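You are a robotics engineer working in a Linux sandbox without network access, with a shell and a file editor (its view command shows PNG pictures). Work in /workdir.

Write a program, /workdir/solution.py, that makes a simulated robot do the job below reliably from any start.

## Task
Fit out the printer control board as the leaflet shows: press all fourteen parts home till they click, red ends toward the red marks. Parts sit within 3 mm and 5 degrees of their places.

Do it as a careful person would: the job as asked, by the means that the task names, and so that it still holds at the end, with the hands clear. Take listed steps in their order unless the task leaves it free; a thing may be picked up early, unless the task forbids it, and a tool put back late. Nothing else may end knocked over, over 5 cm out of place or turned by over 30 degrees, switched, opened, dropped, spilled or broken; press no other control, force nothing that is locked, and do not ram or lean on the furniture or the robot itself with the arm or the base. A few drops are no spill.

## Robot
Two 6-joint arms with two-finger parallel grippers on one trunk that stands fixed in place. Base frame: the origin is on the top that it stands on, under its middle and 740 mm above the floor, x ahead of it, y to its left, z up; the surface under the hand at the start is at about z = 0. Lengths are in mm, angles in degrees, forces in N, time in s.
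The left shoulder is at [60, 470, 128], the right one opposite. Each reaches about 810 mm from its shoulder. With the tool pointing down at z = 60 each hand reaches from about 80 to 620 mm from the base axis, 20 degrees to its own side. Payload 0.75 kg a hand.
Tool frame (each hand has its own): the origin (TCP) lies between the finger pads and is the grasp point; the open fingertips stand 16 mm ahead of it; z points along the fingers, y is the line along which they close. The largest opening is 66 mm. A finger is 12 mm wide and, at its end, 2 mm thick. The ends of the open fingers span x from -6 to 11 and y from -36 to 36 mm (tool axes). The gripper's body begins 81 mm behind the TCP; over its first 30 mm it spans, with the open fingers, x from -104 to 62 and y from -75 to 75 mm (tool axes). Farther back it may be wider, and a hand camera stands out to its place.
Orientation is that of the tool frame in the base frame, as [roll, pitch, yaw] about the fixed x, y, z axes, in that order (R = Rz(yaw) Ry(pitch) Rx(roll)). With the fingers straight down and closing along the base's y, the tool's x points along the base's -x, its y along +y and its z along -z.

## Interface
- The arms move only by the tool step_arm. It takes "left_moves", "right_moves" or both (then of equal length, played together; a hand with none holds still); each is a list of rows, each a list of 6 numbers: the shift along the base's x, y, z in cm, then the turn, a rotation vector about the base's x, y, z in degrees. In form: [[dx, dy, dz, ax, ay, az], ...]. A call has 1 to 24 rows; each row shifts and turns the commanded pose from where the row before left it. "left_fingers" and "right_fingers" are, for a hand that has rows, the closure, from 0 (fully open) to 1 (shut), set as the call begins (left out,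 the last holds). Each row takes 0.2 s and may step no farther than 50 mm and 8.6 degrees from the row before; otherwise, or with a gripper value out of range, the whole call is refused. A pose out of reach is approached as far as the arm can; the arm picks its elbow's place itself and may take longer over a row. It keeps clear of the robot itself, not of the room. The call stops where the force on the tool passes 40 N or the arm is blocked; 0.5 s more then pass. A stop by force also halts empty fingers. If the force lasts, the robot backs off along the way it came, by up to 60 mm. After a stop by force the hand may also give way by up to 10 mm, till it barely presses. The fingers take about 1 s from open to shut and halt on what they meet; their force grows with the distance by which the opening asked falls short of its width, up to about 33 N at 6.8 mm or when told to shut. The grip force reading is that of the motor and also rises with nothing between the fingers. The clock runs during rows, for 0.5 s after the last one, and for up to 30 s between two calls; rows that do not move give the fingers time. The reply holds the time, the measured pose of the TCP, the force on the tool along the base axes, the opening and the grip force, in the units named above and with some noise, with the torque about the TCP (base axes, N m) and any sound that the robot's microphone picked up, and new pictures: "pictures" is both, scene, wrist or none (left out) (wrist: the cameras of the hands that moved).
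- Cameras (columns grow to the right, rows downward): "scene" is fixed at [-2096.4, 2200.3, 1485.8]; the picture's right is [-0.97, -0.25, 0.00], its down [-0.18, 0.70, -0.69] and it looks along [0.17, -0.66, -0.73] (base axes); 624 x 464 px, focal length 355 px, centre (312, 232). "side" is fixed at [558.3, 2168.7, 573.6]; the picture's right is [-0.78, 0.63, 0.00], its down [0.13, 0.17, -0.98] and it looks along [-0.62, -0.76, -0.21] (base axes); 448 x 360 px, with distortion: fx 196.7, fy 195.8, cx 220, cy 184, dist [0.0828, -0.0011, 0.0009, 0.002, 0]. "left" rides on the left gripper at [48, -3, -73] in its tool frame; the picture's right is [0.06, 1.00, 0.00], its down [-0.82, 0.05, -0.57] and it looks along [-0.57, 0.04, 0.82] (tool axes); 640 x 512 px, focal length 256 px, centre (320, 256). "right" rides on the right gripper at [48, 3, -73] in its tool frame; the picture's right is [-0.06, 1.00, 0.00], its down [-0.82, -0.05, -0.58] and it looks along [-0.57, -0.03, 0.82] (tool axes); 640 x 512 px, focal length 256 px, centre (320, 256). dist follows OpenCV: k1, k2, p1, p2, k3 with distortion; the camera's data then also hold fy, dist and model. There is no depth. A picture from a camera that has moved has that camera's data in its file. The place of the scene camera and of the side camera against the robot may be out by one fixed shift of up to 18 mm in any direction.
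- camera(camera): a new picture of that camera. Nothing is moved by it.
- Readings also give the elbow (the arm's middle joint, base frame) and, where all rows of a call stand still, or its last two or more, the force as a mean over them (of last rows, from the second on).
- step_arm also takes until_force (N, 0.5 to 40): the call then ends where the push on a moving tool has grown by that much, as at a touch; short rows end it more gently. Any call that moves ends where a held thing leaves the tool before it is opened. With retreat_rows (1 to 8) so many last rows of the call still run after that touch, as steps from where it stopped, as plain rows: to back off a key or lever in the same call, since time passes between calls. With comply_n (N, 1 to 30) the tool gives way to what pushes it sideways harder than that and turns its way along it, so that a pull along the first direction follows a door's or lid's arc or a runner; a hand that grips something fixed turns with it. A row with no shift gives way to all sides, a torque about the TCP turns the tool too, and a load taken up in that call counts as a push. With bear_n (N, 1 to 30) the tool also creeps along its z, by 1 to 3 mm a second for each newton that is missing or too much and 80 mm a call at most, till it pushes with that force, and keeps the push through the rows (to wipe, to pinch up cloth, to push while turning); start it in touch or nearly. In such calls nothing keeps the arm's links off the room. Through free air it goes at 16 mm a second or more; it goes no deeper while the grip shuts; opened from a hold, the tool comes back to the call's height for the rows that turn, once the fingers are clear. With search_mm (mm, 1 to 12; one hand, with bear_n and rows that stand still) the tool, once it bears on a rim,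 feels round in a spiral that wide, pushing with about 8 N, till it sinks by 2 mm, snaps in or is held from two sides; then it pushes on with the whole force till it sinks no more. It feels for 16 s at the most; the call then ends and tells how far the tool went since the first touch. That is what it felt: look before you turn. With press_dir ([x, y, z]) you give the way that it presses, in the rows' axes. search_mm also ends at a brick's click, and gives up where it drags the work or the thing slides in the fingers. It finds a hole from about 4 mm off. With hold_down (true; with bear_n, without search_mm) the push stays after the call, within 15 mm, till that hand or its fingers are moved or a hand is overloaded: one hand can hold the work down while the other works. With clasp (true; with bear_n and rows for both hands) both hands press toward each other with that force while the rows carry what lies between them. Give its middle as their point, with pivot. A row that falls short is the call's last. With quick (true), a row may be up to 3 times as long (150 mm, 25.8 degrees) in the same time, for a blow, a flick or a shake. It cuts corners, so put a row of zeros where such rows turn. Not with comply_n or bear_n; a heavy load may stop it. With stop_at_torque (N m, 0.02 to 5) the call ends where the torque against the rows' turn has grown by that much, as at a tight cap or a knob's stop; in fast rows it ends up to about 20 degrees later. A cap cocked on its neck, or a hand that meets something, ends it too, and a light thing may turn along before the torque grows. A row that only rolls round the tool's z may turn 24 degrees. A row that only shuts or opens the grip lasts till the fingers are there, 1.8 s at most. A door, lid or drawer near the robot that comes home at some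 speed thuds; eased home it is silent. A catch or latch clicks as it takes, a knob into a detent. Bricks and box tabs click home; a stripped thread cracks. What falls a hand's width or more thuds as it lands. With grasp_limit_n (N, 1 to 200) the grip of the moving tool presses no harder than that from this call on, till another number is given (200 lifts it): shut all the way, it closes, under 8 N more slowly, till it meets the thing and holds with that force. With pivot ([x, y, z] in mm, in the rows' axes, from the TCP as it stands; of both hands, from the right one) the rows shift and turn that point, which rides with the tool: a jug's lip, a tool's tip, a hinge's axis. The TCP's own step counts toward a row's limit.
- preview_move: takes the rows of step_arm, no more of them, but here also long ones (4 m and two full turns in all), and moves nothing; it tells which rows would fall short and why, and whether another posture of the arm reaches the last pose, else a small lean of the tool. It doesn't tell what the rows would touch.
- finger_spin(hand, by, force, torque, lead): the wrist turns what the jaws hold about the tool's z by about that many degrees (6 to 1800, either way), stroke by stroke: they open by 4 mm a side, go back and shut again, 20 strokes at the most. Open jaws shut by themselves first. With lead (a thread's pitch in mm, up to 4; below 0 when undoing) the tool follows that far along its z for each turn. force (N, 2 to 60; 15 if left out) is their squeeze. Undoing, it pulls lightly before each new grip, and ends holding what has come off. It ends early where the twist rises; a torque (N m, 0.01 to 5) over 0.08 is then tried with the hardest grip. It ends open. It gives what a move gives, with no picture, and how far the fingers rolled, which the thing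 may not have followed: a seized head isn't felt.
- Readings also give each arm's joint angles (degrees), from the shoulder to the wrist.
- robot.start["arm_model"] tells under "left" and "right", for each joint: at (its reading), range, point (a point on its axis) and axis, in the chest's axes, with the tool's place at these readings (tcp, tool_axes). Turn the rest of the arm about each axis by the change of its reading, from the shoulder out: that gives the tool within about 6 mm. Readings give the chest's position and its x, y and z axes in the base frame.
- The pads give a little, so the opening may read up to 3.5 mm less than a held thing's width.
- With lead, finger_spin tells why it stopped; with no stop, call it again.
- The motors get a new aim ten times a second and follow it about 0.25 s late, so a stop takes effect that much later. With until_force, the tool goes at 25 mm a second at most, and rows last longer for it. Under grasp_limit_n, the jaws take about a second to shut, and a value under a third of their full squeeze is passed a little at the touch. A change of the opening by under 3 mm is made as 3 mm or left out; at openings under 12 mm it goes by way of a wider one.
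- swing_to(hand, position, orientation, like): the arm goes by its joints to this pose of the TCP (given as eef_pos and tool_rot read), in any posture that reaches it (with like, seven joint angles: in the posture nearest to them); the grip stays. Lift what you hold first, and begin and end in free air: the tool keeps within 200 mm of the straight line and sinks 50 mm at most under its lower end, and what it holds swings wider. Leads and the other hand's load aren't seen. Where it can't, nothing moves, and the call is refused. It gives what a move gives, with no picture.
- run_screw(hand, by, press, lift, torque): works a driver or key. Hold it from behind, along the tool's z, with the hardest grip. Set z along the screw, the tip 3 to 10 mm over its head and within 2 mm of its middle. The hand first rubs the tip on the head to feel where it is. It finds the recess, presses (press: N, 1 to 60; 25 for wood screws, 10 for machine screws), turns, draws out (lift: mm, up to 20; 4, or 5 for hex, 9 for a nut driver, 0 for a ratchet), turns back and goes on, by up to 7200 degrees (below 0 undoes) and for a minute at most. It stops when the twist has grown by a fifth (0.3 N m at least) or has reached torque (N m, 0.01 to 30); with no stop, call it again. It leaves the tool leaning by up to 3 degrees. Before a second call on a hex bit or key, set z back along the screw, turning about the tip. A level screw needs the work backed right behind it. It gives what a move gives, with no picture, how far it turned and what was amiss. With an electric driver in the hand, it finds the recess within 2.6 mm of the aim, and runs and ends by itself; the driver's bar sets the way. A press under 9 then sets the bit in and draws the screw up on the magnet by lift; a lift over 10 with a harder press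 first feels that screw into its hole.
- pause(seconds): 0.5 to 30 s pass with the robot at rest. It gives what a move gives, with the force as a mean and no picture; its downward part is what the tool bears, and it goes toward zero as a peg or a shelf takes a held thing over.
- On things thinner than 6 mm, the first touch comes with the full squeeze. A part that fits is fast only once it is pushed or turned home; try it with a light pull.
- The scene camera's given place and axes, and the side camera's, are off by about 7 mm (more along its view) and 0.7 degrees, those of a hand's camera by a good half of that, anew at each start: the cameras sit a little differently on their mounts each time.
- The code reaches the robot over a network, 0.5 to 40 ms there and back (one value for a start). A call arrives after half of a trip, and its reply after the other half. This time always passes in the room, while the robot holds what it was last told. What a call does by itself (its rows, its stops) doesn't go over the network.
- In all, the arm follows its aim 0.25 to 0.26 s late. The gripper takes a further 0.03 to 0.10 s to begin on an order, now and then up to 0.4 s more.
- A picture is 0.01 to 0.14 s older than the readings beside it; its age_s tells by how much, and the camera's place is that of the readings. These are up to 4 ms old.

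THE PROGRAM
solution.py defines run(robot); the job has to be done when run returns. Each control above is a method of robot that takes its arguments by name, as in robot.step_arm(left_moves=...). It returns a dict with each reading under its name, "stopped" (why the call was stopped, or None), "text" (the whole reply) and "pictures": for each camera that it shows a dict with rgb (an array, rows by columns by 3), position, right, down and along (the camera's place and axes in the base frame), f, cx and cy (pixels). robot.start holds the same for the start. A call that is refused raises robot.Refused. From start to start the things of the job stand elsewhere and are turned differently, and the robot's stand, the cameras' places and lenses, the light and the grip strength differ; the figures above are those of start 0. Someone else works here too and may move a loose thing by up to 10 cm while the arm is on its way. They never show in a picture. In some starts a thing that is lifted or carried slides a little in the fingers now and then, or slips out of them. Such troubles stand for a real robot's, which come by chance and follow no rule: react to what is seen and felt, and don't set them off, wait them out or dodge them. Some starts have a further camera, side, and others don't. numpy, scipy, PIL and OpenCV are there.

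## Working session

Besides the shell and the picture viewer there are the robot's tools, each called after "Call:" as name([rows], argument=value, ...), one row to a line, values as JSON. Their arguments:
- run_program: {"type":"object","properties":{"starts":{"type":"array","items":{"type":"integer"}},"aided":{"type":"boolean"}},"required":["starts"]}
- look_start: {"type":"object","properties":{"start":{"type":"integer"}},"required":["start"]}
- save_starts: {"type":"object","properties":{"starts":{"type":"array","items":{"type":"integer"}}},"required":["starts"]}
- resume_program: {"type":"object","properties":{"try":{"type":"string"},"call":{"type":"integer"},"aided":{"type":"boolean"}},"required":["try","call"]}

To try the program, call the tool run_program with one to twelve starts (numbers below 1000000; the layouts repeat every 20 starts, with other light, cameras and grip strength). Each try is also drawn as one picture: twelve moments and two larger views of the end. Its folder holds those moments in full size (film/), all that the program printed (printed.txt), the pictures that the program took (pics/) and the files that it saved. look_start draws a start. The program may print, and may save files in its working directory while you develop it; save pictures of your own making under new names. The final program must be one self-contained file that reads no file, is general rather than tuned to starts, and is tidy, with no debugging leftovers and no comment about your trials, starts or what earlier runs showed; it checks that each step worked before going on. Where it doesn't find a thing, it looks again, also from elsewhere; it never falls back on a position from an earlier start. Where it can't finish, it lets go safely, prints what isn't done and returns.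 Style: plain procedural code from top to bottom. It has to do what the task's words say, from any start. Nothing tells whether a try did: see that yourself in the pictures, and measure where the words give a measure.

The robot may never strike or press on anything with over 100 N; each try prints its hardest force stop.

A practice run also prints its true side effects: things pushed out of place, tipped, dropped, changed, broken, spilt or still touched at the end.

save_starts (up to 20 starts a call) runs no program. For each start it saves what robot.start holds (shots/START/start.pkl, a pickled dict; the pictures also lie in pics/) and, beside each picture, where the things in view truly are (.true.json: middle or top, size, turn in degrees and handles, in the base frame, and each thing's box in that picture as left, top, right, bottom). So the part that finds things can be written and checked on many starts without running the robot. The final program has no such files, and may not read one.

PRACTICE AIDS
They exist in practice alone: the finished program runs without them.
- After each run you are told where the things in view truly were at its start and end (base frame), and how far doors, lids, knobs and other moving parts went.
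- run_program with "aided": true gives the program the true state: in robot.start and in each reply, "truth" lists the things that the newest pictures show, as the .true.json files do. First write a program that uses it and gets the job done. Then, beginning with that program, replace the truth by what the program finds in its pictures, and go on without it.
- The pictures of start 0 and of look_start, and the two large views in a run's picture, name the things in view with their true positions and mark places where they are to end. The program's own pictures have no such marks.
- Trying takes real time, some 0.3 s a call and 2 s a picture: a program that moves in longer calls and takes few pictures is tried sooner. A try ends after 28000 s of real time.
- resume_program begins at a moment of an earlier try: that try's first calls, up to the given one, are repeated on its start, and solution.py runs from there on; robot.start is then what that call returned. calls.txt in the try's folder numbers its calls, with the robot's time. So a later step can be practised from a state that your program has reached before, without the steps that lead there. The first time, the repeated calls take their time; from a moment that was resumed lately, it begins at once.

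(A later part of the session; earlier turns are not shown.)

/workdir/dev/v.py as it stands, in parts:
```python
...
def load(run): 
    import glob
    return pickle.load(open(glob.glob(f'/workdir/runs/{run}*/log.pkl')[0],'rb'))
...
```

```bash
cd /workdir && cat dev/vis.py
```

```text
import cv2
import numpy as np
from scipy.spatial import ConvexHull
from scipy.spatial.transform import Rotation

inv = np.linalg.inv
norm = np.linalg.norm


def frame(p=(0, 0, 0), turn=(0, 0, 0)):
    """Pose from a shift and a rotation vector in degrees."""
    T = np.eye(4)
    T[:3, :3] = Rotation.from_rotvec(np.array(turn, float), degrees=True).as_matrix()
    T[:3, 3] = p
    return T


def twist(T):
    """Shift and rotation vector of a pose, as six numbers."""
    return np.r_[T[:3, 3], Rotation.from_matrix(T[:3, :3]).as_rotvec(degrees=True)]


def apply(T, points):
    return np.asarray(points, float) @ T[:3, :3].T + T[:3, 3]


def hull(points, colour):
    """A convex solid: its corners, its face planes and its colour."""
    points = np.array(points, float)
    planes = np.unique(ConvexHull(points).equations.round(4) + 0.0, axis=0)
    return points, planes, np.array(colour, float)


def box(x, y, sx, sy, z0, z1, colour):
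    return hull([(x + a * sx / 2, y + b * sy / 2, z) for a in (-1, 1) for b in (-1, 1) for z in (z0, z1)], colour)


def drum(x, y, diameter, z0, z1, colour, sides=16):
    angles = np.arange(sides) * 2 * np.pi / sides
    return hull([(x + diameter / 2 * np.cos(a), y + diameter / 2 * np.sin(a), z) for a in angles for z in (z0, z1)], colour)


def shell(x, y, sx, sy, wall, z0, z1, colour):
    return ([box(x + a * (sx - wall) / 2, y, wall, sy, z0, z1, colour) for a in (-1, 1)]
            + [box(x, y + a * (sy - wall) / 2, sx - 2 * wall, wall, z0, z1, colour) for a in (-1, 1)])


def render(bodies, lens, window, scale, up):
    """Draws (solids, pose in the camera) pairs. Gives inverse depth, face number, and each face's body and colour."""
    f, cx, cy = lens
    u0, v0, u1, v1 = window
    xs = (((np.arange(round((u1 - u0) * scale)) + 0.5) / scale + u0 - cx) / f).astype('f')
    ys = (((np.arange(round((v1 - v0) * scale)) + 0.5) / scale + v0 - cy) / f).astype('f')
    near = np.zeros((len(ys), len(xs)), 'f')
    face = np.zeros(near.shape, np.int32)
    owners, colours = [-1], [np.zeros((1, 3))]
    for index, (solids, T) in enumerate(bodies):
        for points, planes, colour in solids:
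            q = points @ T[:3, :3].T + T[:3, 3]
            if q[:, 2].max() < 1:
                continue
            q = q[:, :2] / np.maximum(q[:, 2:], 1e-3)
            i0, i1 = np.searchsorted(xs, (q[:, 0].min(), q[:, 0].max()))
            j0, j1 = np.searchsorted(ys, (q[:, 1].min(), q[:, 1].max()))
            if i0 == i1 or j0 == j1:
                continue
            n = planes[:, :3] @ T[:3, :3].T
            d = planes[:, 3] - n @ T[:3, 3] + 1e-7
            front = d > 0
            if not front.any():
                continue
            k = (-n / d[:, None]).astype('f')
            w = (k[:, :1] * xs[i0:i1])[:, None, :] + (k[:, 1:2] * ys[j0:j1] + k[:, 2:])[:, :, None]
            entry = w[front].min(0)
            hit = (entry > w[~front].max(0)) & (entry > near[j0:j1, i0:i1])
            near[j0:j1, i0:i1][hit] = entry[hit]
            face[j0:j1, i0:i1][hit] = len(owners) + w[:, hit][front].argmin(0)
            owners += [index] * int(front.sum())
            colours.append(np.outer(0.62 + 0.38 * np.clip(n[front] @ up, -0.4, 1), colour))
    return near, face, np.array(owners), np.vstack(colours).astype('f')


def project(lens, points):
    return points[..., :2] / np.maximum(points[..., 2:], 1e-3) * lens[0] + lens[1:]


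def window_of(shot, solids, T, margin):
    uv = project(shot['lens'], apply(T, np.vstack([s[0] for s in solids])))
    size = shot['rgb'].shape[1::-1]
    return (*np.clip(uv.min(0) - margin, 0, size).astype(int), *np.clip(uv.max(0) + margin + 1, 0, size).astype(int))


def fill_in(image, known, sigma):
    """The image with its unknown pixels filled from the known ones around them."""
    known = known.astype('f')[..., None]
    total, weight = image * known, known + 0
    for s, share in ((sigma, 1e-2), (4 * sigma, 1e-4)):
        total = total + share * cv2.GaussianBlur(image * known, (0, 0), s)
        weight = weight + share * cv2.GaussianBlur(known, (0, 0), s)[..., None]
    return total / (weight + 1e-9)


def grow(mask, by):
    return cv2.dilate(mask.astype('u1'), cv2.getStructuringElement(cv2.MORPH_ELLIPSE, (2 * by + 1,) * 2)) > 0


def sample(image, uv):
    return cv2.remap(image, uv.astype('f'), None, cv2.INTER_LINEAR, borderMode=cv2.BORDER_REPLICATE)


def match_edges(shot, solids, T, others, reach, scale, own_colours=False):
    """Finds the edges of the drawn body in the picture, each along its normal."""
    window = u0, v0, u1, v1 = window_of(shot, solids, T, reach + 6)
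    if min(u1 - u0, v1 - v0) < 12:
        return None
    near, face, owners, colours = render([(solids, T)] + others, shot['lens'], window, scale, shot['up'])
    real = shot['rgb'][v0:v1, u0:u1]
    size = (u1 - u0, v1 - v0)
    small = cv2.resize(face, size, interpolation=cv2.INTER_NEAREST_EXACT)
    hidden = shot['hidden'][v0:v1, u0:u1]
    if own_colours:
        clean = (cv2.morphologyEx(small.astype('f'), cv2.MORPH_GRADIENT, np.ones((3, 3))) == 0) & ~hidden
        count = np.bincount(small[clean], minlength=len(colours))[:, None]
        total = np.stack([np.bincount(small[clean], real[clean][:, c], len(colours)) for c in range(3)], 1)
        colours = ((total + 3 * colours) / (count + 3)).astype('f')
    drawn = cv2.resize(colours[face], size, interpolation=cv2.INTER_AREA)
    cover = cv2.resize((face > 0).astype('f'), size, interpolation=cv2.INTER_AREA)
    if cover.min() < 1:
        drawn += (1 - cover[..., None]) * fill_in(real, ~grow((cover > 0) | hidden, min(reach, 3)), 2)
    drawn = cv2.GaussianBlur(drawn, (0, 0), 0.7)
    gx, gy = cv2.Sobel(drawn, -1, 1, 0) / 8, cv2.Sobel(drawn, -1, 0, 1) / 8
    xx, xy, yy = (gx * gx).sum(2), (gx * gy).sum(2), (gy * gy).sum(2)
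    strength = np.sqrt(xx + yy)
    angle = 0.5 * np.arctan2(2 * xy, xx - yy)
    nearest = cv2.resize(cv2.dilate(near, np.ones((2 * scale + 1,) * 2)), size, interpolation=cv2.INTER_NEAREST_EXACT)
    own = cv2.resize(cv2.dilate(near * (owners[face] == 0), np.ones((2 * scale + 1,) * 2)), size, interpolation=cv2.INTER_NEAREST_EXACT)
    usable = (strength > 5) & (own > 0) & (own == nearest) & ~grow(hidden, 2)
    usable[:3] = usable[-3:] = usable[:, :3] = usable[:, -3:] = False
    v, u = np.nonzero(usable)
    if len(u) < 20:
        return None
    uv, n = np.c_[u, v].astype('f'), np.c_[np.cos(angle[v, u]), np.sin(angle[v, u])]
    ridge = np.flatnonzero(strength[v, u] >= sample(strength, np.stack([uv + n, uv - n], 1)).max(1))
    ridge = ridge[::len(ridge) // 1500 + 1]
    if len(ridge) < 12:
        return None
    u, v, uv, n = u[ridge], v[ridge], uv[ridge], n[ridge]
    along = np.c_[-n[:, 1], n[:, 0]]

    def slopes(image, half):
        line = uv[:, None] + np.arange(-half, half + 0.1, 0.5)[None, :, None] * n[:, None]
        profile = sum(sample(image, line + k * along[:, None]) for k in (-1, 0, 1)) / 3
        return profile[:, 2:] - profile[:, :-2], profile.mean((1, 2))

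    wanted, level = slopes(drawn, 2.5)
    seen, light = slopes(real, 2.5 + reach)
    seen = np.lib.stride_tricks.sliding_window_view(seen, wanted.shape[1], axis=1)
    energy = (wanted ** 2).sum((1, 2))[:, None] + 1e-3
    floor = energy * (0.3 * (light + 20) / (level + 20))[:, None] ** 2
    fit = np.einsum('nkcs,nsc->nk', seen, wanted) / np.sqrt(energy * ((seen ** 2).sum((2, 3)) + floor + 150))
    shifts = np.arange(-reach, reach + 0.1, 0.5)
    k = (fit * np.exp(-0.3 * (shifts / reach) ** 2))[:, 1:-1].argmax(1) + 1
    a, b, c = (fit[np.arange(len(k)), k + j] for j in (-1, 0, 1))
    offset = shifts[k] + 0.5 * np.clip(0.5 * (a - c) / np.minimum(a - 2 * b + c, -1e-6), -1, 1)
    weight = np.clip((b - 0.35) / 0.45, 0, 1) ** 2
    rays = np.c_[(uv + [u0 + 0.5, v0 + 0.5] - shot['lens'][1:]) / shot['lens'][0], np.ones(len(uv))]
    pull = np.c_[n, -(n * rays[:, :2]).sum(1)] * (shot['lens'][0] * own[v, u])[:, None] @ T[:3, :3]
    points = apply(inv(T), rays / own[v, u][:, None])
    return dict(J=np.c_[pull, np.radians(np.cross(points, pull))], offset=offset, weight=weight, points=points,
                uv=uv + [u0 + 0.5, v0 + 0.5], drawn=drawn, window=window)


def fit_pose(shot, solids, T, spread, reaches, others=(), scale=1, own_colours=False, prior=None):
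    """Refines a body's pose in the camera. Gives the pose, the share of its edges that fit, and the information matrix."""
    prior = T if prior is None else prior
    stiff = np.diag(1 / np.array(spread, float) ** 2) if np.ndim(spread) == 1 else inv(spread)
    for reach in reaches:
        m = match_edges(shot, solids, T, list(others), reach, scale, own_colours and reach <= 3)
        if m is None:
            return prior, 0.0, np.zeros((6, 6))
        x, back = np.zeros(6), twist(inv(T) @ prior)
        for tolerance in np.array([1, 0.7, 0.5, 0.35, 0.25, 0.25]) * reach + 0.2:
            w = 0.3 * m['weight'] / (1 + ((m['offset'] - m['J'] @ x) / tolerance) ** 2) ** 2
            information = m['J'].T @ (m['J'] * w[:, None])
            x = np.linalg.solve(information + stiff, m['J'].T @ (w * m['offset']) + stiff @ back)
        T = T @ frame(x[:3], x[3:])
    return T, float(np.mean(m['weight'] * (abs(m['offset'] - m['J'] @ x) < 0.8))), information


def contrast(image, known, sigma):
    """Log colour less its local mean, and zero where unknown."""
    log, known = np.log(image + 25), known.astype('f')[..., None]
    mean = cv2.GaussianBlur(log * known, (0, 0), sigma) / (cv2.GaussianBlur(known, (0, 0), sigma)[..., None] + 1e-4)
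    return cv2.GaussianBlur((log - mean) * known, (0, 0), 0.8)


def search_pose(shot, solids, T, ground):
    """Rough pose of a large body: the shift, turn and distance at which its drawing best matches the picture."""
    height, width = shot['hidden'].shape
    size = (width // 4, height // 4)
    real = contrast(cv2.resize(shot['rgb'], size, interpolation=cv2.INTER_AREA), cv2.resize(shot['hidden'].astype('f'), size) < 0.01, 5)
    real = cv2.copyMakeBorder(real, 16, 16, 16, 16, cv2.BORDER_CONSTANT)
    found = []
    for turn in (-6, -3, 0, 3, 6):
        for lift in (-20, 0, 20):
            guess = T @ frame((0, 0, lift), (0, 0, turn))
            near, face, owners, colours = render([(solids, guess), (ground, guess)], shot['lens'], (0, 0, width, height), 0.25, shot['up'])
            drawn = contrast(colours[face], face > 0, 5)
            match = cv2.matchTemplate(real, drawn, cv2.TM_CCORR) / (norm(drawn) + 1e-6)
            _, score, _, at = cv2.minMaxLoc(match)
            own = owners[face] == 0
            if own.any():
                v, u = np.nonzero(own[::2, ::2])
                uv = np.c_[u, v] * 8.0 + 2
                rays = [np.c_[(uv + s - shot['lens'][1:]) / shot['lens'][0], np.ones(len(u))] for s in (4 * (np.array(at) - 16), 0)]
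                turned = np.eye(4)
                turned[:3, :3] = Rotation.align_vectors(*[r / norm(r, axis=1)[:, None] for r in rays])[0].as_matrix()
                found.append((score, turned @ guess))
    return [guess for score, guess in sorted(found, key=lambda g: -g[0])]
```

```bash
cd /workdir && cat dev/base.py dev/kin.py dev/models.py dev/dv.py dev/v.py
```

```text
import numpy as np, pickle, time
from scipy.spatial.transform import Rotation as Rot
LOG=[]
SIDE={'left':1,'right':-1}
def rx(a): return Rot.from_euler('x',a,degrees=True).as_matrix()
def ry(a): return Rot.from_euler('y',a,degrees=True).as_matrix()
def rz(a): return Rot.from_euler('z',a,degrees=True).as_matrix()
TOOL=np.array([[0,0,1.],[0,1,0],[-1,0,0]])
def fk(h,q):
    # q: heading, shoulder, elbow, roll, wrist, spin (mirror-free signs)
    R=rz(q[0]); p=np.array([60,470*SIDE[h],128.]); R=R@ry(q[1]); p=p+R@[60,0,300]
    R=R@ry(q[2]-90); p=p+R@[300,0,0]; R=R@rx(q[3])@ry(q[4])@rx(q[5])
    return p+R@[199.7,0,0],R@TOOL
def ik(h,p,R):
    F=R@TOOL.T; w=np.array(p)-199.7*F[:,0]-[60,470*SIDE[h],128]
    q0=np.degrees(np.arctan2(w[1],w[0])); r=np.hypot(w[0],w[1]); d=np.linalg.norm(w); a=np.hypot(60,300)
    c=(d*d-a*a-9e4)/(600*a)
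    if c>1: return None
    e=np.arccos(c); o=np.arctan2(60,300)
    q1=np.arctan2(r,w[2])-np.arctan2(300*np.sin(e),a+300*np.cos(e))-o
    q1,q2=np.degrees([q1,e+o])
    q3,q4,q5=Rot.from_matrix((rz(q0)@ry(q1+q2-90)).T@F).as_euler('XYX',degrees=True)
    return np.array([q0,q1,q2,q3,q4,q5])
def joints(r,h):
    j=r[h+'_joint angles']; s=-SIDE[h]
    return np.array([s*j[0],j[1],j[3],s*j[4],j[5],s*j[6]])
def ok(h,p,R):
    q=ik(h,p,R)
    return q is not None and q[2]>20 and q[1]<68 and q[4]<124 and abs(q[5])<172 and abs(q[3])<170
def pose(r,h):
    return np.array(r[h+'_eef_pos'],float), Rot.from_euler('xyz',r[h+'_tool_rot'],degrees=True).as_matrix()
def down(yaw=0,tilt=0,roll=0):
    return rz(yaw)@np.diag([-1.,1,-1])@ry(tilt)@rx(roll)
class S: pass
def init(robot):
    S.r=robot.start; S.robot=robot
    S.cmd={h:pose(robot.start,h) for h in('left','right')}
    LOG.append(dict(robot.start,tag='start',hand=None))
def rows(h,p,R,step=40,astep=7):
    p0,R0=S.cmd[h]
    d=np.array(p,float)-p0; rv=Rot.from_matrix(R@R0.T).as_rotvec(degrees=True)
    n=int(max(1,np.ceil(np.linalg.norm(d)/step),np.ceil(np.linalg.norm(rv)/astep)))
    return [[float(v) for v in list(d/n/10)+list(rv/n)]]*n
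def go(h,p,R,pic=True,tag='',settle=2,step=40,quiet=False,**kw):
    if not ok(h,p,R):
        print(tag,'SKIP',ik(h,p,R)); return None
    rs=rows(h,p,R,step)+[[0]*6]*settle
    while rs:
        a,rs=rs[:24],rs[24:]
        r=S.robot.step_arm(**{h+'_moves':a},pictures='wrist' if pic and not rs else 'none',**kw)
    S.cmd[h]=(np.array(p,float),R); S.r=r
    q,Q=pose(r,h)
    if not quiet or r['stopped']: print(tag,h,'t',r['time'],'err',np.round(q-p,1),np.round(Rot.from_matrix(Q@R.T).as_rotvec(degrees=True),1),'F',r[h+'_ft_force'],r['stopped'])
    r['tag']=tag; r['hand']=h; r['cmd']=(np.array(p,float),R)
    LOG.append(r)
    return r
CAM=np.array([48,0,-73.])
def look(h,target,dist,yaw,tilt,roll=0,up=-12,**kw):
    # put target on the ray 'up' degrees from the camera axis
    R=down(yaw,tilt,roll); a=np.radians(34.8+up*-1)
    d=R@[-np.sin(a),0,np.cos(a)]
    return go(h,np.array(target)-dist*d-R@CAM,R,**kw)
def save():
    pickle.dump(LOG,open('log.pkl','wb'))
def jrows(h,q1,step=35,astep=7):
    p0,R0=S.cmd[h]; q0=ik(h,p0,R0); n=1
    while True:
        P=[(p0,R0)]+[fk(h,q0+(q1-q0)*(k+1)/n) for k in range(n)]
        rs=[np.r_[(b[0]-a[0])/10,Rot.from_matrix(b[1]@a[1].T).as_rotvec(degrees=True)] for a,b in zip(P,P[1:])]
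        if max(np.linalg.norm(r[:3]) for r in rs)*10<step and max(np.linalg.norm(r[3:]) for r in rs)<astep: return [[float(v) for v in r] for r in rs]
        n+=1
def rows(h,p,R,step=35,astep=7): return jrows(h,ik(h,p,R),step,astep)
from dv import *
from scipy.optimize import least_squares
def FK(h,q):
    T=np.eye(4); T[:3,3],T[:3,:3]=base.fk(h,q); return T
d0=pickle.load(open('/workdir/shots/0/start.pkl','rb'))
def toolT(r,h):
    T=np.eye(4); T[:3,3],T[:3,:3]=base.pose(r,h); return T
MOUNT={h:inv(toolT(d0,h))@camT(d0['pictures'][h]) for h in('left','right')}
def links(h,q):
    R=base.rz(q[0]); p=np.array([60,470*base.SIDE[h],128.]); o=[p];ax=[R[:,2]]
    o.append(p);ax.append(R[:,1]); R=R@base.ry(q[1]); p=p+R@[60,0,300]; o.append(p);ax.append(R[:,1]); R=R@base.ry(q[2]-90); p=p+R@[300,0,0]
    o.append(p);ax.append(R[:,0]);R=R@base.rx(q[3]);o.append(p);ax.append(R[:,1]);R=R@base.ry(q[4]);o.append(p);ax.append(R[:,0]);R=R@base.rx(q[5])
    return np.array(o),np.array(ax),R
def grav(h,q):
    o,ax,R=links(h,q); M=[(1,.8,(o[1]+o[2])/2),(2,.75,(o[2]+o[3])/2+ax[3]*30),(5,.85,o[4]+R[:,0]*90)]
    return np.array([sum(m*np.cross(c-o[k],[0,0,-9.81e-3])@ax[k] for j,m,c in M if j>=k) for k in range(6)])
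def data(run):
    D=pickle.load(open(f'/tmp/k_{run}.pkl','rb'))
    for d in D:
        T=d['C']@inv(MOUNT[d['h']]); d['q']=base.ik(d['h'],T[:3,3],T[:3,:3]); d['g']=grav(d['h'],d['q'])
    return D
if __name__=='__main__':
  print({h:twist(MOUNT[h]) for h in MOUNT}); print([twist(inv(toolT(d,'left'))@camT(d['pictures']['left'])) for d in [pickle.load(open(f'/workdir/shots/{k}/start.pkl','rb')) for k in (1,2,3)]])
  for run in('005_start0','005_start3'):
    D=data(run); D=[d for h in MOUNT for d in [e for e in D if e['h']==h][1:31] if d['score']>.5]
    for mode in(0,1,2):
        def pred(x,d):
            y=x[4:].reshape(2,-1)[int(d['h']=='right')]; dq=y[:6]+(y[12:18]*d['g'] if mode else 0)+(y[18:24]*np.tanh(d['g']/.05) if mode>1 else 0)
            return FK(d['h'],d['q']+dq),MOUNT[d['h']]@frame(y[6:9],y[9:12])
        def errs(x):
            B=frame(x[:3],(0,0,x[3])); E=[]
            for d in D: T,M=pred(x,d); E.append(twist(inv(T)@B@inv(d['T'])@inv(M)))
            return np.array(E)
        x=least_squares(lambda x:np.r_[(errs(x)*[1,1,1,3,3,3]).ravel(),x[4:]*.1],np.r_[350,40,15,0,np.zeros(48)],loss='soft_l1').x
        E=errs(x); print(run,mode,'board',x[:4],'rms',E.std(0)); 
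        if mode: 
            for y in x[4:].reshape(2,-1): print('   off',y[:6],'cam',y[6:12],'sag',y[12:18],'play',y[18:24])
CAL={'left':([-1.86,1.,-.6,3.6,-.49,-.87],[-.85,-.95,15.23,.48,.23,-.63],[0,-.05,.07,.16,.27,0]),'right':([.33,.65,.37,-2.11,2.56,-5.63],[-3.12,1.67,-1.47,.22,-.94,1.14],[0,-.03,-.24,.43,.39,0])}
def true_tool(r,h):
    q=base.ik(h,*base.pose(r,h)); return FK(h,q+CAL[h][0]+CAL[h][2]*grav(h,q))
def true_mount(h): return MOUNT[h]@frame(CAL[h][1][:3],CAL[h][1][3:])
def rect(rgb,Tcb,ax,a,b,val,s=8,lens=(256.2,320,256)):
    # plane in body frame: horizontal axis ax[0] over a, vertical axis ax[1] over b, other = val
    A,Bv=np.meshgrid(np.arange(a[0],a[1],1/s),np.arange(b[0],b[1],1/s)); P=np.full(A.shape+(3,),float(val)); P[...,ax[0]]=A; P[...,ax[1]]=Bv
    uv=project(np.array(lens),apply(Tcb,P))-.5
    im=cv2.remap(rgb,uv.astype('f'),None,cv2.INTER_CUBIC); im=(255*(im/255.)**.6).astype('u1').copy()
    for t in range(int(np.ceil(a[0]/10))*10,int(a[1]),10): x=int((t-a[0])*s); cv2.line(im,(x,0),(x,im.shape[0]),(0,160,255),1); cv2.putText(im,str(t),(x+2,12),0,.4,(255,0,0))
    for t in range(int(np.ceil(b[0]/10))*10,int(b[1]),10): y=int((t-b[0])*s); cv2.line(im,(0,y),(im.shape[1],y),(0,160,255),1); cv2.putText(im,str(t),(2,y-2),0,.4,(255,0,0))
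    return im
from vis import *
BLACK, SOCKET, RED, YELLOW, GREEN = (35, 34, 34), (75, 72, 70), (230, 60, 50), (240, 205, 45), (85, 205, 100)
STEEL, PRINT, WOOD, MAT = (190, 180, 165), (215, 205, 185), (205, 175, 115), (80, 100, 130)
BOARD = [box(-4.8, 0, 134, 229.6, -12, -9, WOOD), box(0, 0, 124, 208, -1.6, 0, PRINT),
         box(-42, -35, 18, 4, 0, 0.1, RED), box(-2, -56, 18, 4, 0, 0.1, RED),
         box(-38, 80, 14, 26, 0, 0.1, YELLOW), box(-4, 80, 14, 26, 0, 0.1, RED),
         box(-38, 80, 6.8, 20.4, 0, 8.5, SOCKET), box(-4, 80, 6.8, 20.4, 0, 8.5, SOCKET),
         box(-56, -8, 5.6, 33.4, 0, 8.4, SOCKET), box(-28, -8, 5.6, 33.4, 0, 8.4, SOCKET),
         box(-13.4, -26, 5.6, 41.1, 0, 8.4, SOCKET), box(9.4, -26, 5.6, 41.1, 0, 8.4, SOCKET),
         box(-42, -52, 12, 12, 0, 7, STEEL), drum(-42, -52, 5, 7, 20, STEEL, 8)]
for y in (75, 37, -1, -39):
    BOARD += [box(18, y, 4, 14, 0, 0.1, RED), drum(34, y, 5, 0, 6, SOCKET, 8)]
    BOARD += [box(34, y + side, 23.3, 5.6, 0, 8.4, SOCKET) for side in (-6.35, 6.35)]
BOARD += [box(x, y, 15.2, 9.6, 0, 10, SOCKET) for x in (-10, -42) for y in (36, 48)]
for x in (40, 2, -36):
    BOARD += shell(x, -84, 11.4, 19.4, 2.4, 0, 10, GREEN)
GROUND = [box(0, 30, 220, 330, -16, -15, MAT)]
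import sys,glob,json; sys.path.insert(0,'/workdir/dev')
from v import *; from models import *; import base
np.set_printoptions(suppress=True,precision=2,linewidth=170)
def camT(p):
    T=np.eye(4); T[:3,:3]=Rotation.from_matrix(np.array([p['right'],p['down'],p['along']]).T).as_matrix(); T[:3,3]=p['position']; return T
def mkshot(p,hidden=None):
    C=camT(p); return dict(rgb=p['rgb'].astype('f'),lens=np.array([p['f'],p['cx'],p['cy']]),up=C[2,:3],hidden=np.zeros(p['rgb'].shape[:2],bool) if hidden is None else hidden,C=C)
def loadpics(run):
    out=[]
    for f in sorted(glob.glob(f'/workdir/runs/{run}*/pics/*_[lr][ei]*.json')):
        if 'true' in f: continue
        p=json.load(open(f)); p={k:np.array(v) if isinstance(v,list) else v for k,v in p.items()}; p['rgb']=cv2.imread(f[:-4]+'png')[:,:,::-1].copy(); p['h']='left' if 'left' in f else 'right'; p['n']=int(f.split('/')[-1].split('_')[0]); out.append(p)
    return out
def fmask(ims):
    m=np.percentile(np.array(ims).max(3),85,axis=0)<85
    return grow(cv2.morphologyEx(m.astype('u1'),cv2.MORPH_OPEN,np.ones((5,5))),4)
def overlay(shot,bodies,window=None,s=2,col=(0,255,255)):
    H,W=shot['rgb'].shape[:2]; u0,v0,u1,v1=window=window or (0,0,W,H)
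    near,face,ow,co=render(bodies,shot['lens'],window,s,shot['up'])
    im=cv2.resize(shot['rgb'][v0:v1,u0:u1],face.shape[::-1],interpolation=cv2.INTER_CUBIC).clip(0,255)
    e=np.zeros(face.shape,bool); c=co[face]
    e[:,1:]|=abs(c[:,1:]-c[:,:-1]).sum(2)>12; e[1:]|=abs(c[1:]-c[:-1]).sum(2)>12
    im[e]=.35*im[e]+.65*np.array(col); return im.astype('u1')
import cv2,numpy as np,pickle
def mont(ims,cols,path='/tmp/a.png',scale=1,labels=None,interp=cv2.INTER_CUBIC):
    ims=[cv2.resize(np.ascontiguousarray(i),None,fx=scale,fy=scale,interpolation=interp if scale>=1 else cv2.INTER_AREA) for i in ims]
    H=max(i.shape[0] for i in ims);W=max(i.shape[1] for i in ims)
    rows=(len(ims)+cols-1)//cols
    M=np.zeros((H*rows,W*cols,3),np.uint8)
    for k,i in enumerate(ims):
        M[k//cols*H:k//cols*H+i.shape[0],k%cols*W:k%cols*W+i.shape[1]]=i
        if labels is not None: cv2.putText(M,str(labels[k]),(k%cols*W+3,k//cols*H+14),0,0.5,(255,255,0),1,cv2.LINE_AA)
    cv2.imwrite(path,M[:,:,::-1])
def load(run): 
    import glob
    return pickle.load(open(glob.glob(f'/workdir/runs/{run}*/log.pkl')[0],'rb'))
def pic(r): return r['pictures'][r['hand']]
def ortho(p,x0,x1,y0,y1,z,s=4):
    X,Y=np.meshgrid(np.arange(x1,x0,-1/s),np.arange(y1,y0,-1/s),indexing='ij')
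    P=np.stack([X,Y,X*0+z],-1)-p['position']
    d=P@p['along'];u=p['cx']+p['f']*(P@p['right'])/d;v=p['cy']+p['f']*(P@p['down'])/d
    return cv2.remap(p['rgb'],(u-.5).astype('f'),(v-.5).astype('f'),cv2.INTER_CUBIC)
def plot(series,W=1300,H=220,path='/tmp/a.png'):
    ims=[]
    for title,ys in series:
        im=np.full((H,W,3),255,np.uint8); al=np.concatenate([np.ravel(y) for y in ys]); lo,hi=np.nanmin(al),np.nanmax(al); hi+=1e-6
        Y=lambda y:int(H-8-(y-lo)/(hi-lo)*(H-24))
        for t in np.linspace(lo,hi,5): cv2.line(im,(40,Y(t)),(W,Y(t)),(225,225,225)); cv2.putText(im,f'{t:.1f}',(0,Y(t)+4),0,.38,(0,0,0))
        for y,c in zip(ys,[(200,0,0),(0,150,0),(0,0,220),(200,120,0),(150,0,150),(0,150,150)]):
            pts=[(int(45+i*(W-50)/max(len(y)-1,1)),Y(v)) for i,v in enumerate(y) if np.isfinite(v)]
            cv2.polylines(im,[np.array(pts)],False,c,1,cv2.LINE_AA)
        cv2.putText(im,title,(60,12),0,.45,(0,0,0)); ims.append(im)
    cv2.imwrite(path,np.vstack(ims)[:,:,::-1])
```

```bash
cd /workdir && cat dev/part_fit.py dev/partviews.py dev/finger_fit.py; cat shots/0/pics/*right.true.json | head -c 3000; ls shots/0 shots/0/pics
```

```text
from partviews import *
GOLD,SILVER,BLUE,NAVY,PURPLE,LIME,ORANGE=(200,150,70),(215,205,190),(55,105,195),(45,85,170),(115,50,125),(160,180,100),(225,115,45)
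def proc(p): return [box(p[0],0,p[1],p[2],p[3],p[4],(55,52,50)),box(p[5],0,p[6],p[7],p[4],p[8],SILVER),box(p[9],0,p[10],p[11],p[4],p[12],RED),box(p[13],0,p[14],p[15],p[4],p[16],SILVER)]+[box(0,s*11.43,38.1,2.5,p[3]-2.5,p[3],BLACK) for s in(-1,1)]+[box((k-7)*2.54,s*11.43,.7,.7,0,p[4]+.4,GOLD) for s in(-1,1) for k in range(15)]
def disp(p): return [box(p[0],0,p[1],p[2],p[3],p[4],NAVY),box(p[5],0,p[6],p[7],p[4],p[8],(50,50,45)),box(p[9],0,p[10],p[11],p[4],p[12],RED),box(p[5],0,p[13],p[14],p[8],p[8]+.15,LIME)]+[box(0,s*14,30.5,2.5,p[3]-2.5,p[3],BLACK) for s in(-1,1)]+[box((k-5.5)*2.54,s*14,.7,.7,0,p[4]+.4,GOLD) for s in(-1,1) for k in range(12)]
def drv(p): return [box(p[0],0,p[1],p[2],p[3],p[4],PURPLE),box(p[5],0,p[6],p[7],p[4],p[4]+2,BLUE),box(p[9],0,p[10],p[11],p[4],p[12],RED)]+[box(p[5],k*(p[7]-p[13])/4,p[6],p[13],p[4],p[8],BLUE) for k in range(-2,3)]+[box(0,s*6.35,20.3,2.5,p[3]-2.5,p[3],BLACK) for s in(-1,1)]+[box((k-3.5)*2.54,s*6.35,.7,.7,0,p[4]+.4,GOLD) for s in(-1,1) for k in range(8)]
def term(p): return [box(0,0,p[0],p[1],p[2],p[3],(65,165,75)),box(0,0,p[4],p[5],0,p[2],(65,165,75))]+[box(k*p[6],s*p[7],p[8],p[8],p[3],p[3]+(.6 if s else .1),ORANGE if s else BLACK) for k in(-1,0,1) for s in(-1,0,1)]
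def fuse(p,c=YELLOW): return [box(0,0,p[0],p[1],p[2],p[3],c)]+[box(s*p[4],0,p[5],.8,0,p[2],SILVER) for s in(-1,1)]
def relay(p): return [box(0,0,p[0],p[1],p[2],p[3],NAVY)]+[box(s*p[4],0,.8,p[5],0,p[2],GOLD) for s in(-1,1)]
def knob(p): return [drum(0,0,p[0],0,p[1],(45,42,40)),drum(0,0,p[2],p[1],p[1]+.3,SILVER)]
def pose(c,yaw,h,lie=None):
    T=frame(c,(0,0,yaw))
    if lie=='x': T=T@frame(turn=(90,0,0))
    if lie=='y': T=T@frame(turn=(0,90,0))
    return T@frame((0,0,-h/2))
JOBS=dict(proc=(proc,[0,52,26,9.5,11,7,17,16,14,21.5,6,16,13,-23,7,8,14],[('proc',14,None)]),
 disp=(disp,[0,46,32,9.5,11,-2,36,22,16,19.5,4.5,17,13,33,20],[('disp',16,None)]),
 drv=(drv,[0,20.5,15.5,9.5,11,-2,12,10,23,7.5,4,9,13,1],[('drv',23,None)]),
 term=(term,[17,14,8,23.5,13,6,5,4.2,2.8],[('term',24,None),('termL',24,'y')]),
 fuse=(fuse,[19,5,7,19,4.5,5.2],[('fuseY',19,'x')]),
 relay=(relay,[22,16,8,30,6,6.3],[('relay',30,None),('relayL',30,'x')]),
 knob=(knob,[18,15.7,14],[('knob',16,None)]))
def photo(s,sol,T,win,cols=None,sc=3):
    near,face,ow,co=render([(sol,T)],s['lens'],win,sc,s['up']); u0,v0,u1,v1=win; size=(u1-u0,v1-v0); real=s['rgb'][v0:v1,u0:u1]
    if cols is None:
        small=cv2.resize(face,size,interpolation=cv2.INTER_NEAREST_EXACT); clean=cv2.morphologyEx(small.astype('f'),cv2.MORPH_GRADIENT,np.ones((3,3)))==0
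        w=np.where(clean,1,.05).ravel(); cnt=np.bincount(small.ravel(),w,len(co))[:,None]; tot=np.stack([np.bincount(small.ravel(),w*real[...,c].ravel(),len(co)) for c in range(3)],1)
        g=real[small>0].mean()/co[small[small>0]].mean()
        cols=(((tot+.5*co*g)/(cnt+.5)).astype('f'),fill_in(real,~grow(small>0,2),2),co)
    if len(co)!=len(cols[0]): return None,cols
    c=cols[0].copy(); c[0]=0
    return cv2.resize(c[face],size,interpolation=cv2.INTER_AREA)+(1-cv2.resize((face>0).astype('f'),size,interpolation=cv2.INTER_AREA))[...,None]*cols[1],cols
if __name__=='__main__':
  for nm in sys.argv[1:]:
    fn,p,insts=JOBS[nm]; p=np.array(p,float); V=[]; sol=fn(p)
    for tag,hgt,lie in insts:
        W=[]
        for r in L:
            if r['tag']==tag: s=mkshot(pic(r)); s['C']=true_tool(r,r['hand'])@true_mount(r['hand']); s['up']=s['C'][2,:3]; W.append(s)
        def sc(yaw):
            out=[]
            for s in W:
                T=inv(s['C'])@pose(PP[tag],yaw,hgt,lie); out.append(fit_pose(s,sol,T,[3,3,3,2,2,2],(6,4,2),scale=2))
            return np.mean([o[1] for o in out]),out
        y0=dict(proc=-70,disp=-43,drv=36,term=-18,termL=-90,fuseY=93,relay=-4,relayL=-60,knob=0)[tag]
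        R=[(sc(y0+k),y0+k) for k in(0,90,180,270)]; (score,out),yaw=max(R,key=lambda a:a[0][0]); print(tag,yaw-y0,[round(a[0][0],2) for a in R])
        for s,o in zip(W,out): s['T']=o[0]; s['T0']=inv(s['C'])@pose(PP[tag],yaw,hgt,lie); V.append(s)
    n=len(p); p0=p.copy()
    for it,sg in enumerate((1.5,1.5,1,1,.7,.7)):
        N=n+6*len(V); H=np.zeros((N,N)); b=np.zeros(N); H[:n,:n]=np.eye(n)*3; b[:n]=3*(p0-p); sol=fn(p); alts=[(fn(p+.15*np.eye(n)[j]),fn(p-.15*np.eye(n)[j])) for j in range(n)]
        for k,s in enumerate(V):
            win=window_of(s,sol,s['T'],6); u0,v0,u1,v1=win; B=lambda m:cv2.GaussianBlur(m,(0,0),sg).ravel()
            im,cols=photo(s,sol,s['T'],win); r=B(s['rgb'][v0:v1,u0:u1])-B(im); J=np.zeros((len(r),n+6))
            for j in range(n+6):
                d=np.eye(6)[max(j-n,0)]*[.15,.15,.15,.4,.4,.4]
                a,c=[photo(s,alts[j][i],s['T'],win,cols)[0] if j<n else photo(s,sol,s['T']@frame(g*d[:3],g*d[3:]),win,cols)[0] for i,g in((0,1),(1,-1))]
                if a is not None and c is not None: J[:,j]=(B(a)-B(c))/2/(.15 if j<n+3 else .4)
            w=1/(1+(r/20)**2)/15**2/10; ids=np.r_[np.arange(n),n+6*k+np.arange(6)]
            H[np.ix_(ids,ids)]+=J.T@(J*w[:,None]); b[ids]+=J.T@(w*r); P=np.array([1,1,1,3,3,3.]); H[ids[n:],ids[n:]]+=P; b[ids[n:]]+=P*twist(inv(s['T'])@s['T0'])
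        x=np.linalg.solve(H,b); p+=x[:n]
        for k,s in enumerate(V): d=x[n+6*k:][:6]; s['T']=s['T']@frame(d[:3],d[3:])
    print(nm,p.round(1),'off',np.mean([twist(inv(s['T0'])@s['T']) for s in V],0),flush=True)
    ims=[]
    for s in V[1::max(1,len(V)//3)][:3]:
        w=window_of(s,fn(p),s['T'],5); im=overlay(s,[(fn(p),s['T'])],w,4); ims.append(cv2.resize(im,None,fx=290/max(im.shape),fy=290/max(im.shape),interpolation=cv2.INTER_AREA))
    pickle.dump(ims,open(f'/tmp/pf_{nm}.pkl','wb'))
from kin import *
L=load('007')
PP=dict(proc=(260,-212,8),termL=(238,-166,9),term=(428,-181,14),fuseR=(323,-194,4),disp=(126,-37,8),knob=(222,1,10),fuseY=(187,56,5),drv=(242,254,14),relay=(410,279,17),relayL=(443,115,10))
def crops(nm,half=20,size=250):
    out=[]
    for r in L:
        if r['tag']==nm:
            h=r['hand']; C=true_tool(r,h)@true_mount(h); q=apply(inv(C),PP[nm]); uv=project(np.array([256.2,320,256]),q); s=size/(2*half*256/q[2])
            M=np.array([[-s,0,size/2+s*uv[0]],[0,-s,size/2+s*uv[1]]]); out.append(cv2.warpAffine(pic(r)['rgb'],M,(size,size),flags=cv2.INTER_CUBIC))
    return out
if __name__=='__main__':
    ims=[]
    for nm,hf,ks in(('proc',34,(0,1,2,3,4)),('disp',34,(0,1,2)),('knob',17,(1,6)),('drv',20,(1,2,3,4,6)),('termL',20,(1,2,3)),('term',20,(2,6)),('fuseY',18,(0,2,3)),('relay',22,(2,3)),('relayL',24,(0,1,2,3,4))):
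        c=crops(nm,hf); ims+=[c[k] for k in ks]
    mont(ims,6,'/tmp/b.png')
from kin import *
L=load('007'); F=[r for r in L if r['tag']=='fing'][:5]; G=[r for r in L if r['tag']=='grip']
def fingers(p,gap,D=50):
    a0,a1,wa,b0,b1,wb,s,t0,t1,t2,y0,s2,wa1,wb1=p; out=[]
    for sg in(1,-1):
        out.append(hull([(a0+a1*d-w*(wa+wa1*d),sg*(gap/2+y0+y),16-d) for d in(0,D) for w in(0,1) for y in(s*d,t0+t1*d)],BLACK))
        out.append(hull([(b0-b1*d+w*(wb+wb1*d),sg*(gap/2+y0+y),16-d) for d in(0,D) for w in(0,1) for y in(s2*d,t0+t2*d)],BLACK))
    return out
V=[]
for r in F:
    for h in('left','right'):
        g=cv2.cvtColor(r['pictures'][h]['rgb'],cv2.COLOR_RGB2GRAY).astype('f'); V.append(dict(h=h,gap=r[h+'_finger_gap'],g=g,own=True,win=(130,170,510,360)))
for k,r in enumerate(G):
    T=inv(true_tool(r,'left')@true_mount('left'))@true_tool(r,'right')@frame((0,0,3.3))
    V.append(dict(k=k,gap=r['right_finger_gap'],g=cv2.cvtColor(pic(r)['rgb'],cv2.COLOR_RGB2GRAY).astype('f'),own=False,T=T,win=(265,205,385,285)))
lens=np.array([256.2,320,256]); p0=np.array([6.5,.185,7,-3.5,.45,9,.05,1.5,.42,.42,0,.05,0,0])
def Tof(x,v):
    if v['own']: y=x[14:20] if v['h']=='left' else x[20:26]; return inv(frame(y[:3],y[3:])@true_mount(v['h']))
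    return frame(x[26:29],x[29:32])@v['T']@frame(x[32:35],x[35:38])
def mask(x,v,D=50):
    near,face,_,_=render([(fingers(x[:14],v['gap'],D),Tof(x,v))],lens,v['win'],3,np.array([0,0,1.]))
    return cv2.resize((face>0).astype('f'),None,fx=1/3,fy=1/3,interpolation=cv2.INTER_AREA)
for v in V:
    u0,v0,u1,v1=v['win']; g=v['g'][v0:v1,u0:u1]; dark=g<(110 if v['own'] else 130)
    hi=fill_in(np.dstack([g]*3),~grow(dark,3),3)[...,0]; lo=fill_in(np.dstack([g]*3),~grow(~dark,2),3)[...,0]
    v['m']=np.clip((hi-g)/np.maximum(hi-lo,30),-.1,1.1)
x=np.r_[p0,np.zeros(24)]; st=np.r_[.3,.01,.3,.3,.01,.3,.01,.3,.01,.01,.3,.01,.01,.01,[.3,.3,.3,.15,.15,.15]*4]
pri=np.r_[np.full(12,.1),50,50,[3,3,.3,8,8,.3]*2,[.3]*3,[1]*3,[3,3,.3,8,8,.3]]
for it,sg in enumerate((4,4,3,2,2,1.2,1.2,1.2,1.2)):
    H=np.diag(pri**2); b=-pri**2*(x-np.r_[p0,np.zeros(24)]); c=0
    for v in V:
        roi=grow(mask(x,v,34)>0,6)&~grow((mask(x,v,70)>.5)&(mask(x,v,40)<.5),2); B=lambda m:cv2.GaussianBlur(m,(0,0),sg)[roi]
        r=B(v['m'])-B(mask(x,v)); ids=list(range(14))+(list(range(26,38)) if not v['own'] else list(range(14,20)) if v['h']=='left' else list(range(20,26)))
        J=np.zeros((len(r),38))
        for j in ids: d=np.zeros(38); d[j]=st[j]; J[:,j]=(B(mask(x+d,v))-B(mask(x-d,v)))/2/st[j]
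        w=1/(1+(r/.2)**2); H+=J.T@(J*w[:,None]); b+=J.T@(w*r); c+=(r*r).sum()
    x+=np.linalg.solve(H,b); print(it,round(c),flush=True)
np.set_printoptions(precision=3); print(x[:14]); print(x[14:].reshape(-1,6))
pickle.dump(x,open('dev/finger.pkl','wb'))
ims=[]
for v in(V[0],V[5],V[10],V[12]):
    ims.append(overlay(dict(rgb=np.dstack([255*(v['g'].clip(0)/255)**.6]*3),lens=lens,up=np.array([0,0,1.])),[(fingers(x[:14],v['gap']),Tof(x,v))],(150,170,490,360) if v['own'] else (255,205,391,281),2 if v['own'] else 5,(255,0,0)))
mont(ims,2)
{"time_s": 0.0, "things": [{"name": "stepper driver", "centre": [431.0, 158.0, 14.0], "size": [16.0, 21.0, 23.0], "yaw": -162.0, "tilt": 0, "foot_top_z": [2.0, 25.0], "box": [521, 204, 548, 224]}, {"name": "stepper driver", "centre": [467.0, -51.0, 14.0], "size": [16.0, 21.0, 23.0], "yaw": -103.0, "tilt": 0, "foot_top_z": [2.0, 25.0], "box": [345, 223, 361, 244]}, {"name": "red fuse", "centre": [323.0, -194.0, 4.0], "size": [19.0, 5.0, 19.0], "yaw": -13.0, "tilt": 99, "foot_top_z": [0.0, 9.0], "box": [213, 84, 233, 109]}, {"name": "plug-in relay", "centre": [410.0, 279.0, 17.0], "size": [22.0, 16.0, 30.0], "yaw": -4.0, "tilt": 0, "foot_top_z": [2.0, 32.0]}, {"name": "plug-in relay", "centre": [443.0, 115.0, 10.0], "size": [22.0, 16.0, 30.0], "yaw": -60.0, "tilt": 90, "foot_top_z": [2.0, 18.0], "box": [492, 208, 505, 216]}, {"name": "terminal block", "centre": [428.0, -181.0, 14.0], "size": [17.0, 14.0, 24.0], "yaw": -18.0, "tilt": 0, "foot_top_z": [2.0, 26.0], "box": [239, 190, 256, 212]}, {"name": "processor module", "centre": [260.0, -212.0, 8.0], "size": [53.0, 26.0, 14.0], "yaw": -70.0, "tilt": 3, "foot_top_z": [0.0, 16.0], "box": [152, 0, 219, 44]}, {"name": "scrap tray", "centre": [350.0, 383.0, 13.0], "size": [110.0, 85.0, 22.0], "yaw":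 -90.0, "tilt": 0, "foot_top_z": [2.0, 24.0]}, {"name": "leaflet", "centre": [602.0, 40.0, 133.0], "size": [420.0, 193.0, 265.0], "yaw": -90.0, "tilt": 0, "foot_top_z": [0.0, 265.0], "box": [220, 250, 620, 512]}, {"name": "worn gear", "centre": [405.0, 538.0, 9.0], "size": [17.0, 17.0, 14.0], "yaw": -90.0, "tilt": 0, "foot_top_z": [2.0, 16.0]}, {"name": "leaflet", "centre": [619.0, 568.0, 133.0], "size": [420.0, 193.0, 265.0], "yaw": -90.0, "tilt": 0, "foot_top_z": [0.0, 265.0], "box": [599, 318, 640, 370]}]}shots/0:
pics
start.pkl

shots/0/pics:
000_left.json
000_left.png
000_left.true.json
000_right.json
000_right.png
000_right.true.json
000_scene.json
000_scene.png
000_scene.true.json
000_side.json
000_side.png
000_side.true.json
```

View /workdir/start0/pics/000_right.png

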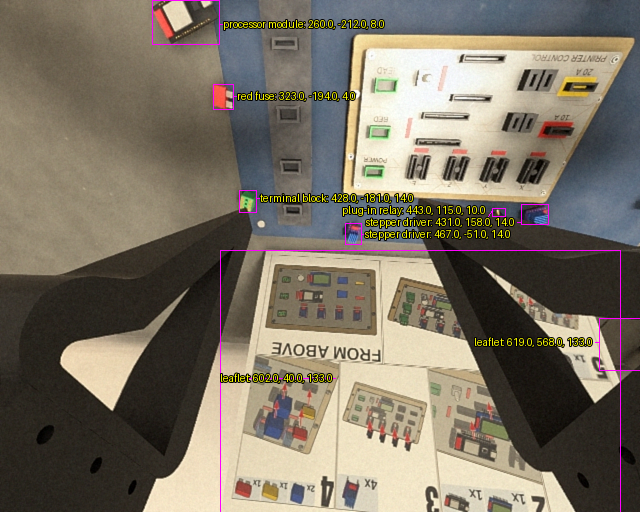

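View /workdir/start0/pics/000_left.png

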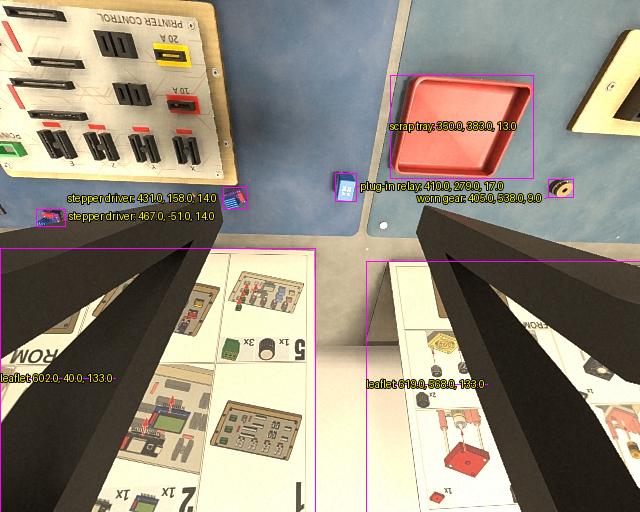

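```bash
cd /workdir && cat > dev/layouts.py <<'EOF'
import json,glob,numpy as np
def layout(k):
    seen={}
    for f in sorted(glob.glob(f'/workdir/shots/{k}/pics/*.true.json')):
        for t in json.load(open(f))['things']:
            seen[(t['name'],tuple(t['centre']))]=t
    return list(seen.values())
SH={'stepper driver':'drv','red fuse':'fR','yellow fuse':'fY','plug-in relay':'rel','terminal block':'ter','processor module':'pro','display module':'dis','encoder knob':'kno'}
if __name__=='__main__':
    names=set()
    for k in range(20):
        L=layout(k); names|={t['name'] for t in L}
    print(names)
    for k in range(20):
        L=layout(k)
        print(k,' '.join(f"{t['name'][:3] if t['name'] not in SH else SH[t['name']]}({t['centre'][0]:.0f},{t['centre'][1]:.0f}{',L' if t['tilt']>45 else ''})" for t in sorted(L,key=lambda t:t['centre'][1]) if t['centre'][1]<480 and t['centre'][1]>-600 and -100<t['centre'][0]<700))
EOF
./py dev/layouts.py
```

```text
{'yellow fuse', 'new gear', 'worn gear', 'scrap tray', 'cooling fan', 'terminal block', 'red fuse', 'processor module', 'plug-in relay', 'menu knob', 'leaflet', 'stepper driver', 'display module'}
0 pro(260,-212) fR(323,-194,L) ter(428,-181) drv(467,-51) lea(602,40) rel(443,115,L) drv(431,158) rel(410,279) scr(350,383)
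1 ter(282,-204) fY(483,-96,L) ter(472,-55) drv(451,-3) ter(505,46,L) dis(243,58) lea(616,66) drv(486,97) rel(293,221) rel(383,254) scr(350,383) new(215,453)
2 fY(398,-236,L) dis(250,-231) ter(200,-216) pro(128,-89) fR(207,-39,L) ter(215,35) lea(620,73) men(196,75) rel(237,119) ter(442,162) drv(247,192) drv(360,195) drv(448,201) rel(313,212) drv(406,214) scr(350,383)
3 fY(350,-258,L) ter(492,-194) ter(174,-120) ter(452,-32) dis(232,43) lea(619,48) drv(171,54) fR(477,59,L) rel(188,119) men(481,136) drv(243,187) pro(473,231) rel(169,235) drv(292,237) drv(254,295) scr(350,383)
4 ter(293,-227) ter(175,-156) fY(412,-112,L) drv(468,-34) ter(166,-9) pro(111,8) lea(619,48) fR(213,64,L) dis(458,127) men(63,130) drv(175,170) rel(407,189) drv(396,249) rel(318,281) drv(246,374) scr(350,383)
5 pro(277,-322) dis(352,-308) fR(411,-287,L) ter(342,-183) ter(443,-163) drv(450,-28) drv(414,185) scr(350,283) wor(405,438) lea(619,468)
6 ter(212,-173) fR(122,-135,L) ter(69,-130) men(418,-117) lea(564,-40) ter(380,-2) dis(140,27) pro(87,106) rel(322,126) drv(366,128) drv(212,137) fY(337,176,L) drv(169,205) drv(225,211) rel(482,248) scr(300,333)
7 fR(266,-150,L) fY(356,-146,L) dis(468,25) ter(468,99) lea(616,112) rel(437,191) drv(255,205) rel(343,224) ter(403,249) drv(472,262) drv(330,320) scr(350,433)
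8 ter(311,-288) ter(463,-118) dis(244,-62) lea(623,-19) drv(439,28) drv(248,86) rel(339,136,L) drv(373,190) drv(516,231) pro(427,233) scr(350,333)
9 dis(278,-253) ter(350,-223,L) fR(212,-186,L) ter(382,-169,L) drv(449,-90) men(470,-9) drv(145,-2) lea(621,56) ter(477,96) drv(183,108) rel(259,108) rel(136,190) fY(382,208,L) pro(224,227) drv(317,234) scr(350,383)
10 ter(397,-256) fY(248,-202,L) rel(432,-24) men(219,-2) drv(435,22) lea(605,51) ter(216,66) ter(235,105) drv(462,175) dis(378,197) drv(296,223) rel(259,284) drv(417,294) scr(350,383) new(215,453)
11 ter(438,-238) ter(328,-81) drv(435,-64) rel(244,-12) men(464,13) lea(619,48) fR(482,121,L) drv(481,173) ter(404,215) pro(335,224) scr(350,383) new(215,452)
12 fR(306,-237,L) drv(354,-75) rel(256,-68) lea(605,10) drv(461,179) rel(378,185) drv(301,192) drv(259,297) scr(350,383)
13 ter(336,-419,L) rel(337,-286,L) fR(231,-251,L) lea(620,-155) fY(483,-135,L) drv(433,-87) drv(199,-80) pro(449,-15) dis(374,-12) men(250,17) drv(205,22) rel(476,80) drv(459,169) scr(350,183) wor(405,338) lea(619,368)
14 ter(413,-285) ter(258,-219,L) drv(381,-177) pro(100,-142) drv(431,-134) rel(227,-130) drv(168,-94) ter(210,-92) fY(469,-14,L) lea(622,27) fR(134,54,L) dis(330,80) men(247,87) rel(405,93) drv(330,130) scr(350,283)
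15 rel(248,-62) pro(442,-60) lea(619,-52) drv(257,135) drv(378,158) drv(322,165) rel(442,252) scr(350,283) wor(405,438) lea(619,468)
16 fY(281,-180,L) dis(442,-161) ter(204,-159) lea(611,-130) drv(251,25) drv(319,79) rel(389,94) men(286,136) drv(504,180) rel(424,182) scr(350,283) new(215,353) wor(405,438) lea(619,468)
17 ter(322,-253) ter(389,-139,L) ter(230,-119) drv(453,-109) fY(449,-61,L) lea(608,-3) drv(241,70) drv(473,72) men(248,144) drv(312,161) scr(350,333) new(215,403)
18 dis(190,-263) ter(104,-231,L) ter(105,-133,L) drv(189,-119) pro(59,-86) fR(128,-63,L) fY(422,-51,L) rel(185,-47) lea(569,-2) drv(383,35) ter(162,42) rel(403,108) men(140,186) drv(381,201) drv(298,221) scr(300,333)
19 ter(455,-278) fR(480,-231,L) rel(446,-188) lea(615,-181) ter(202,-91) drv(428,-25) rel(363,-11,L) drv(269,-2) ter(378,13) dis(318,67) drv(370,76) pro(541,103) scr(350,183) new(215,253) wor(405,338)
```

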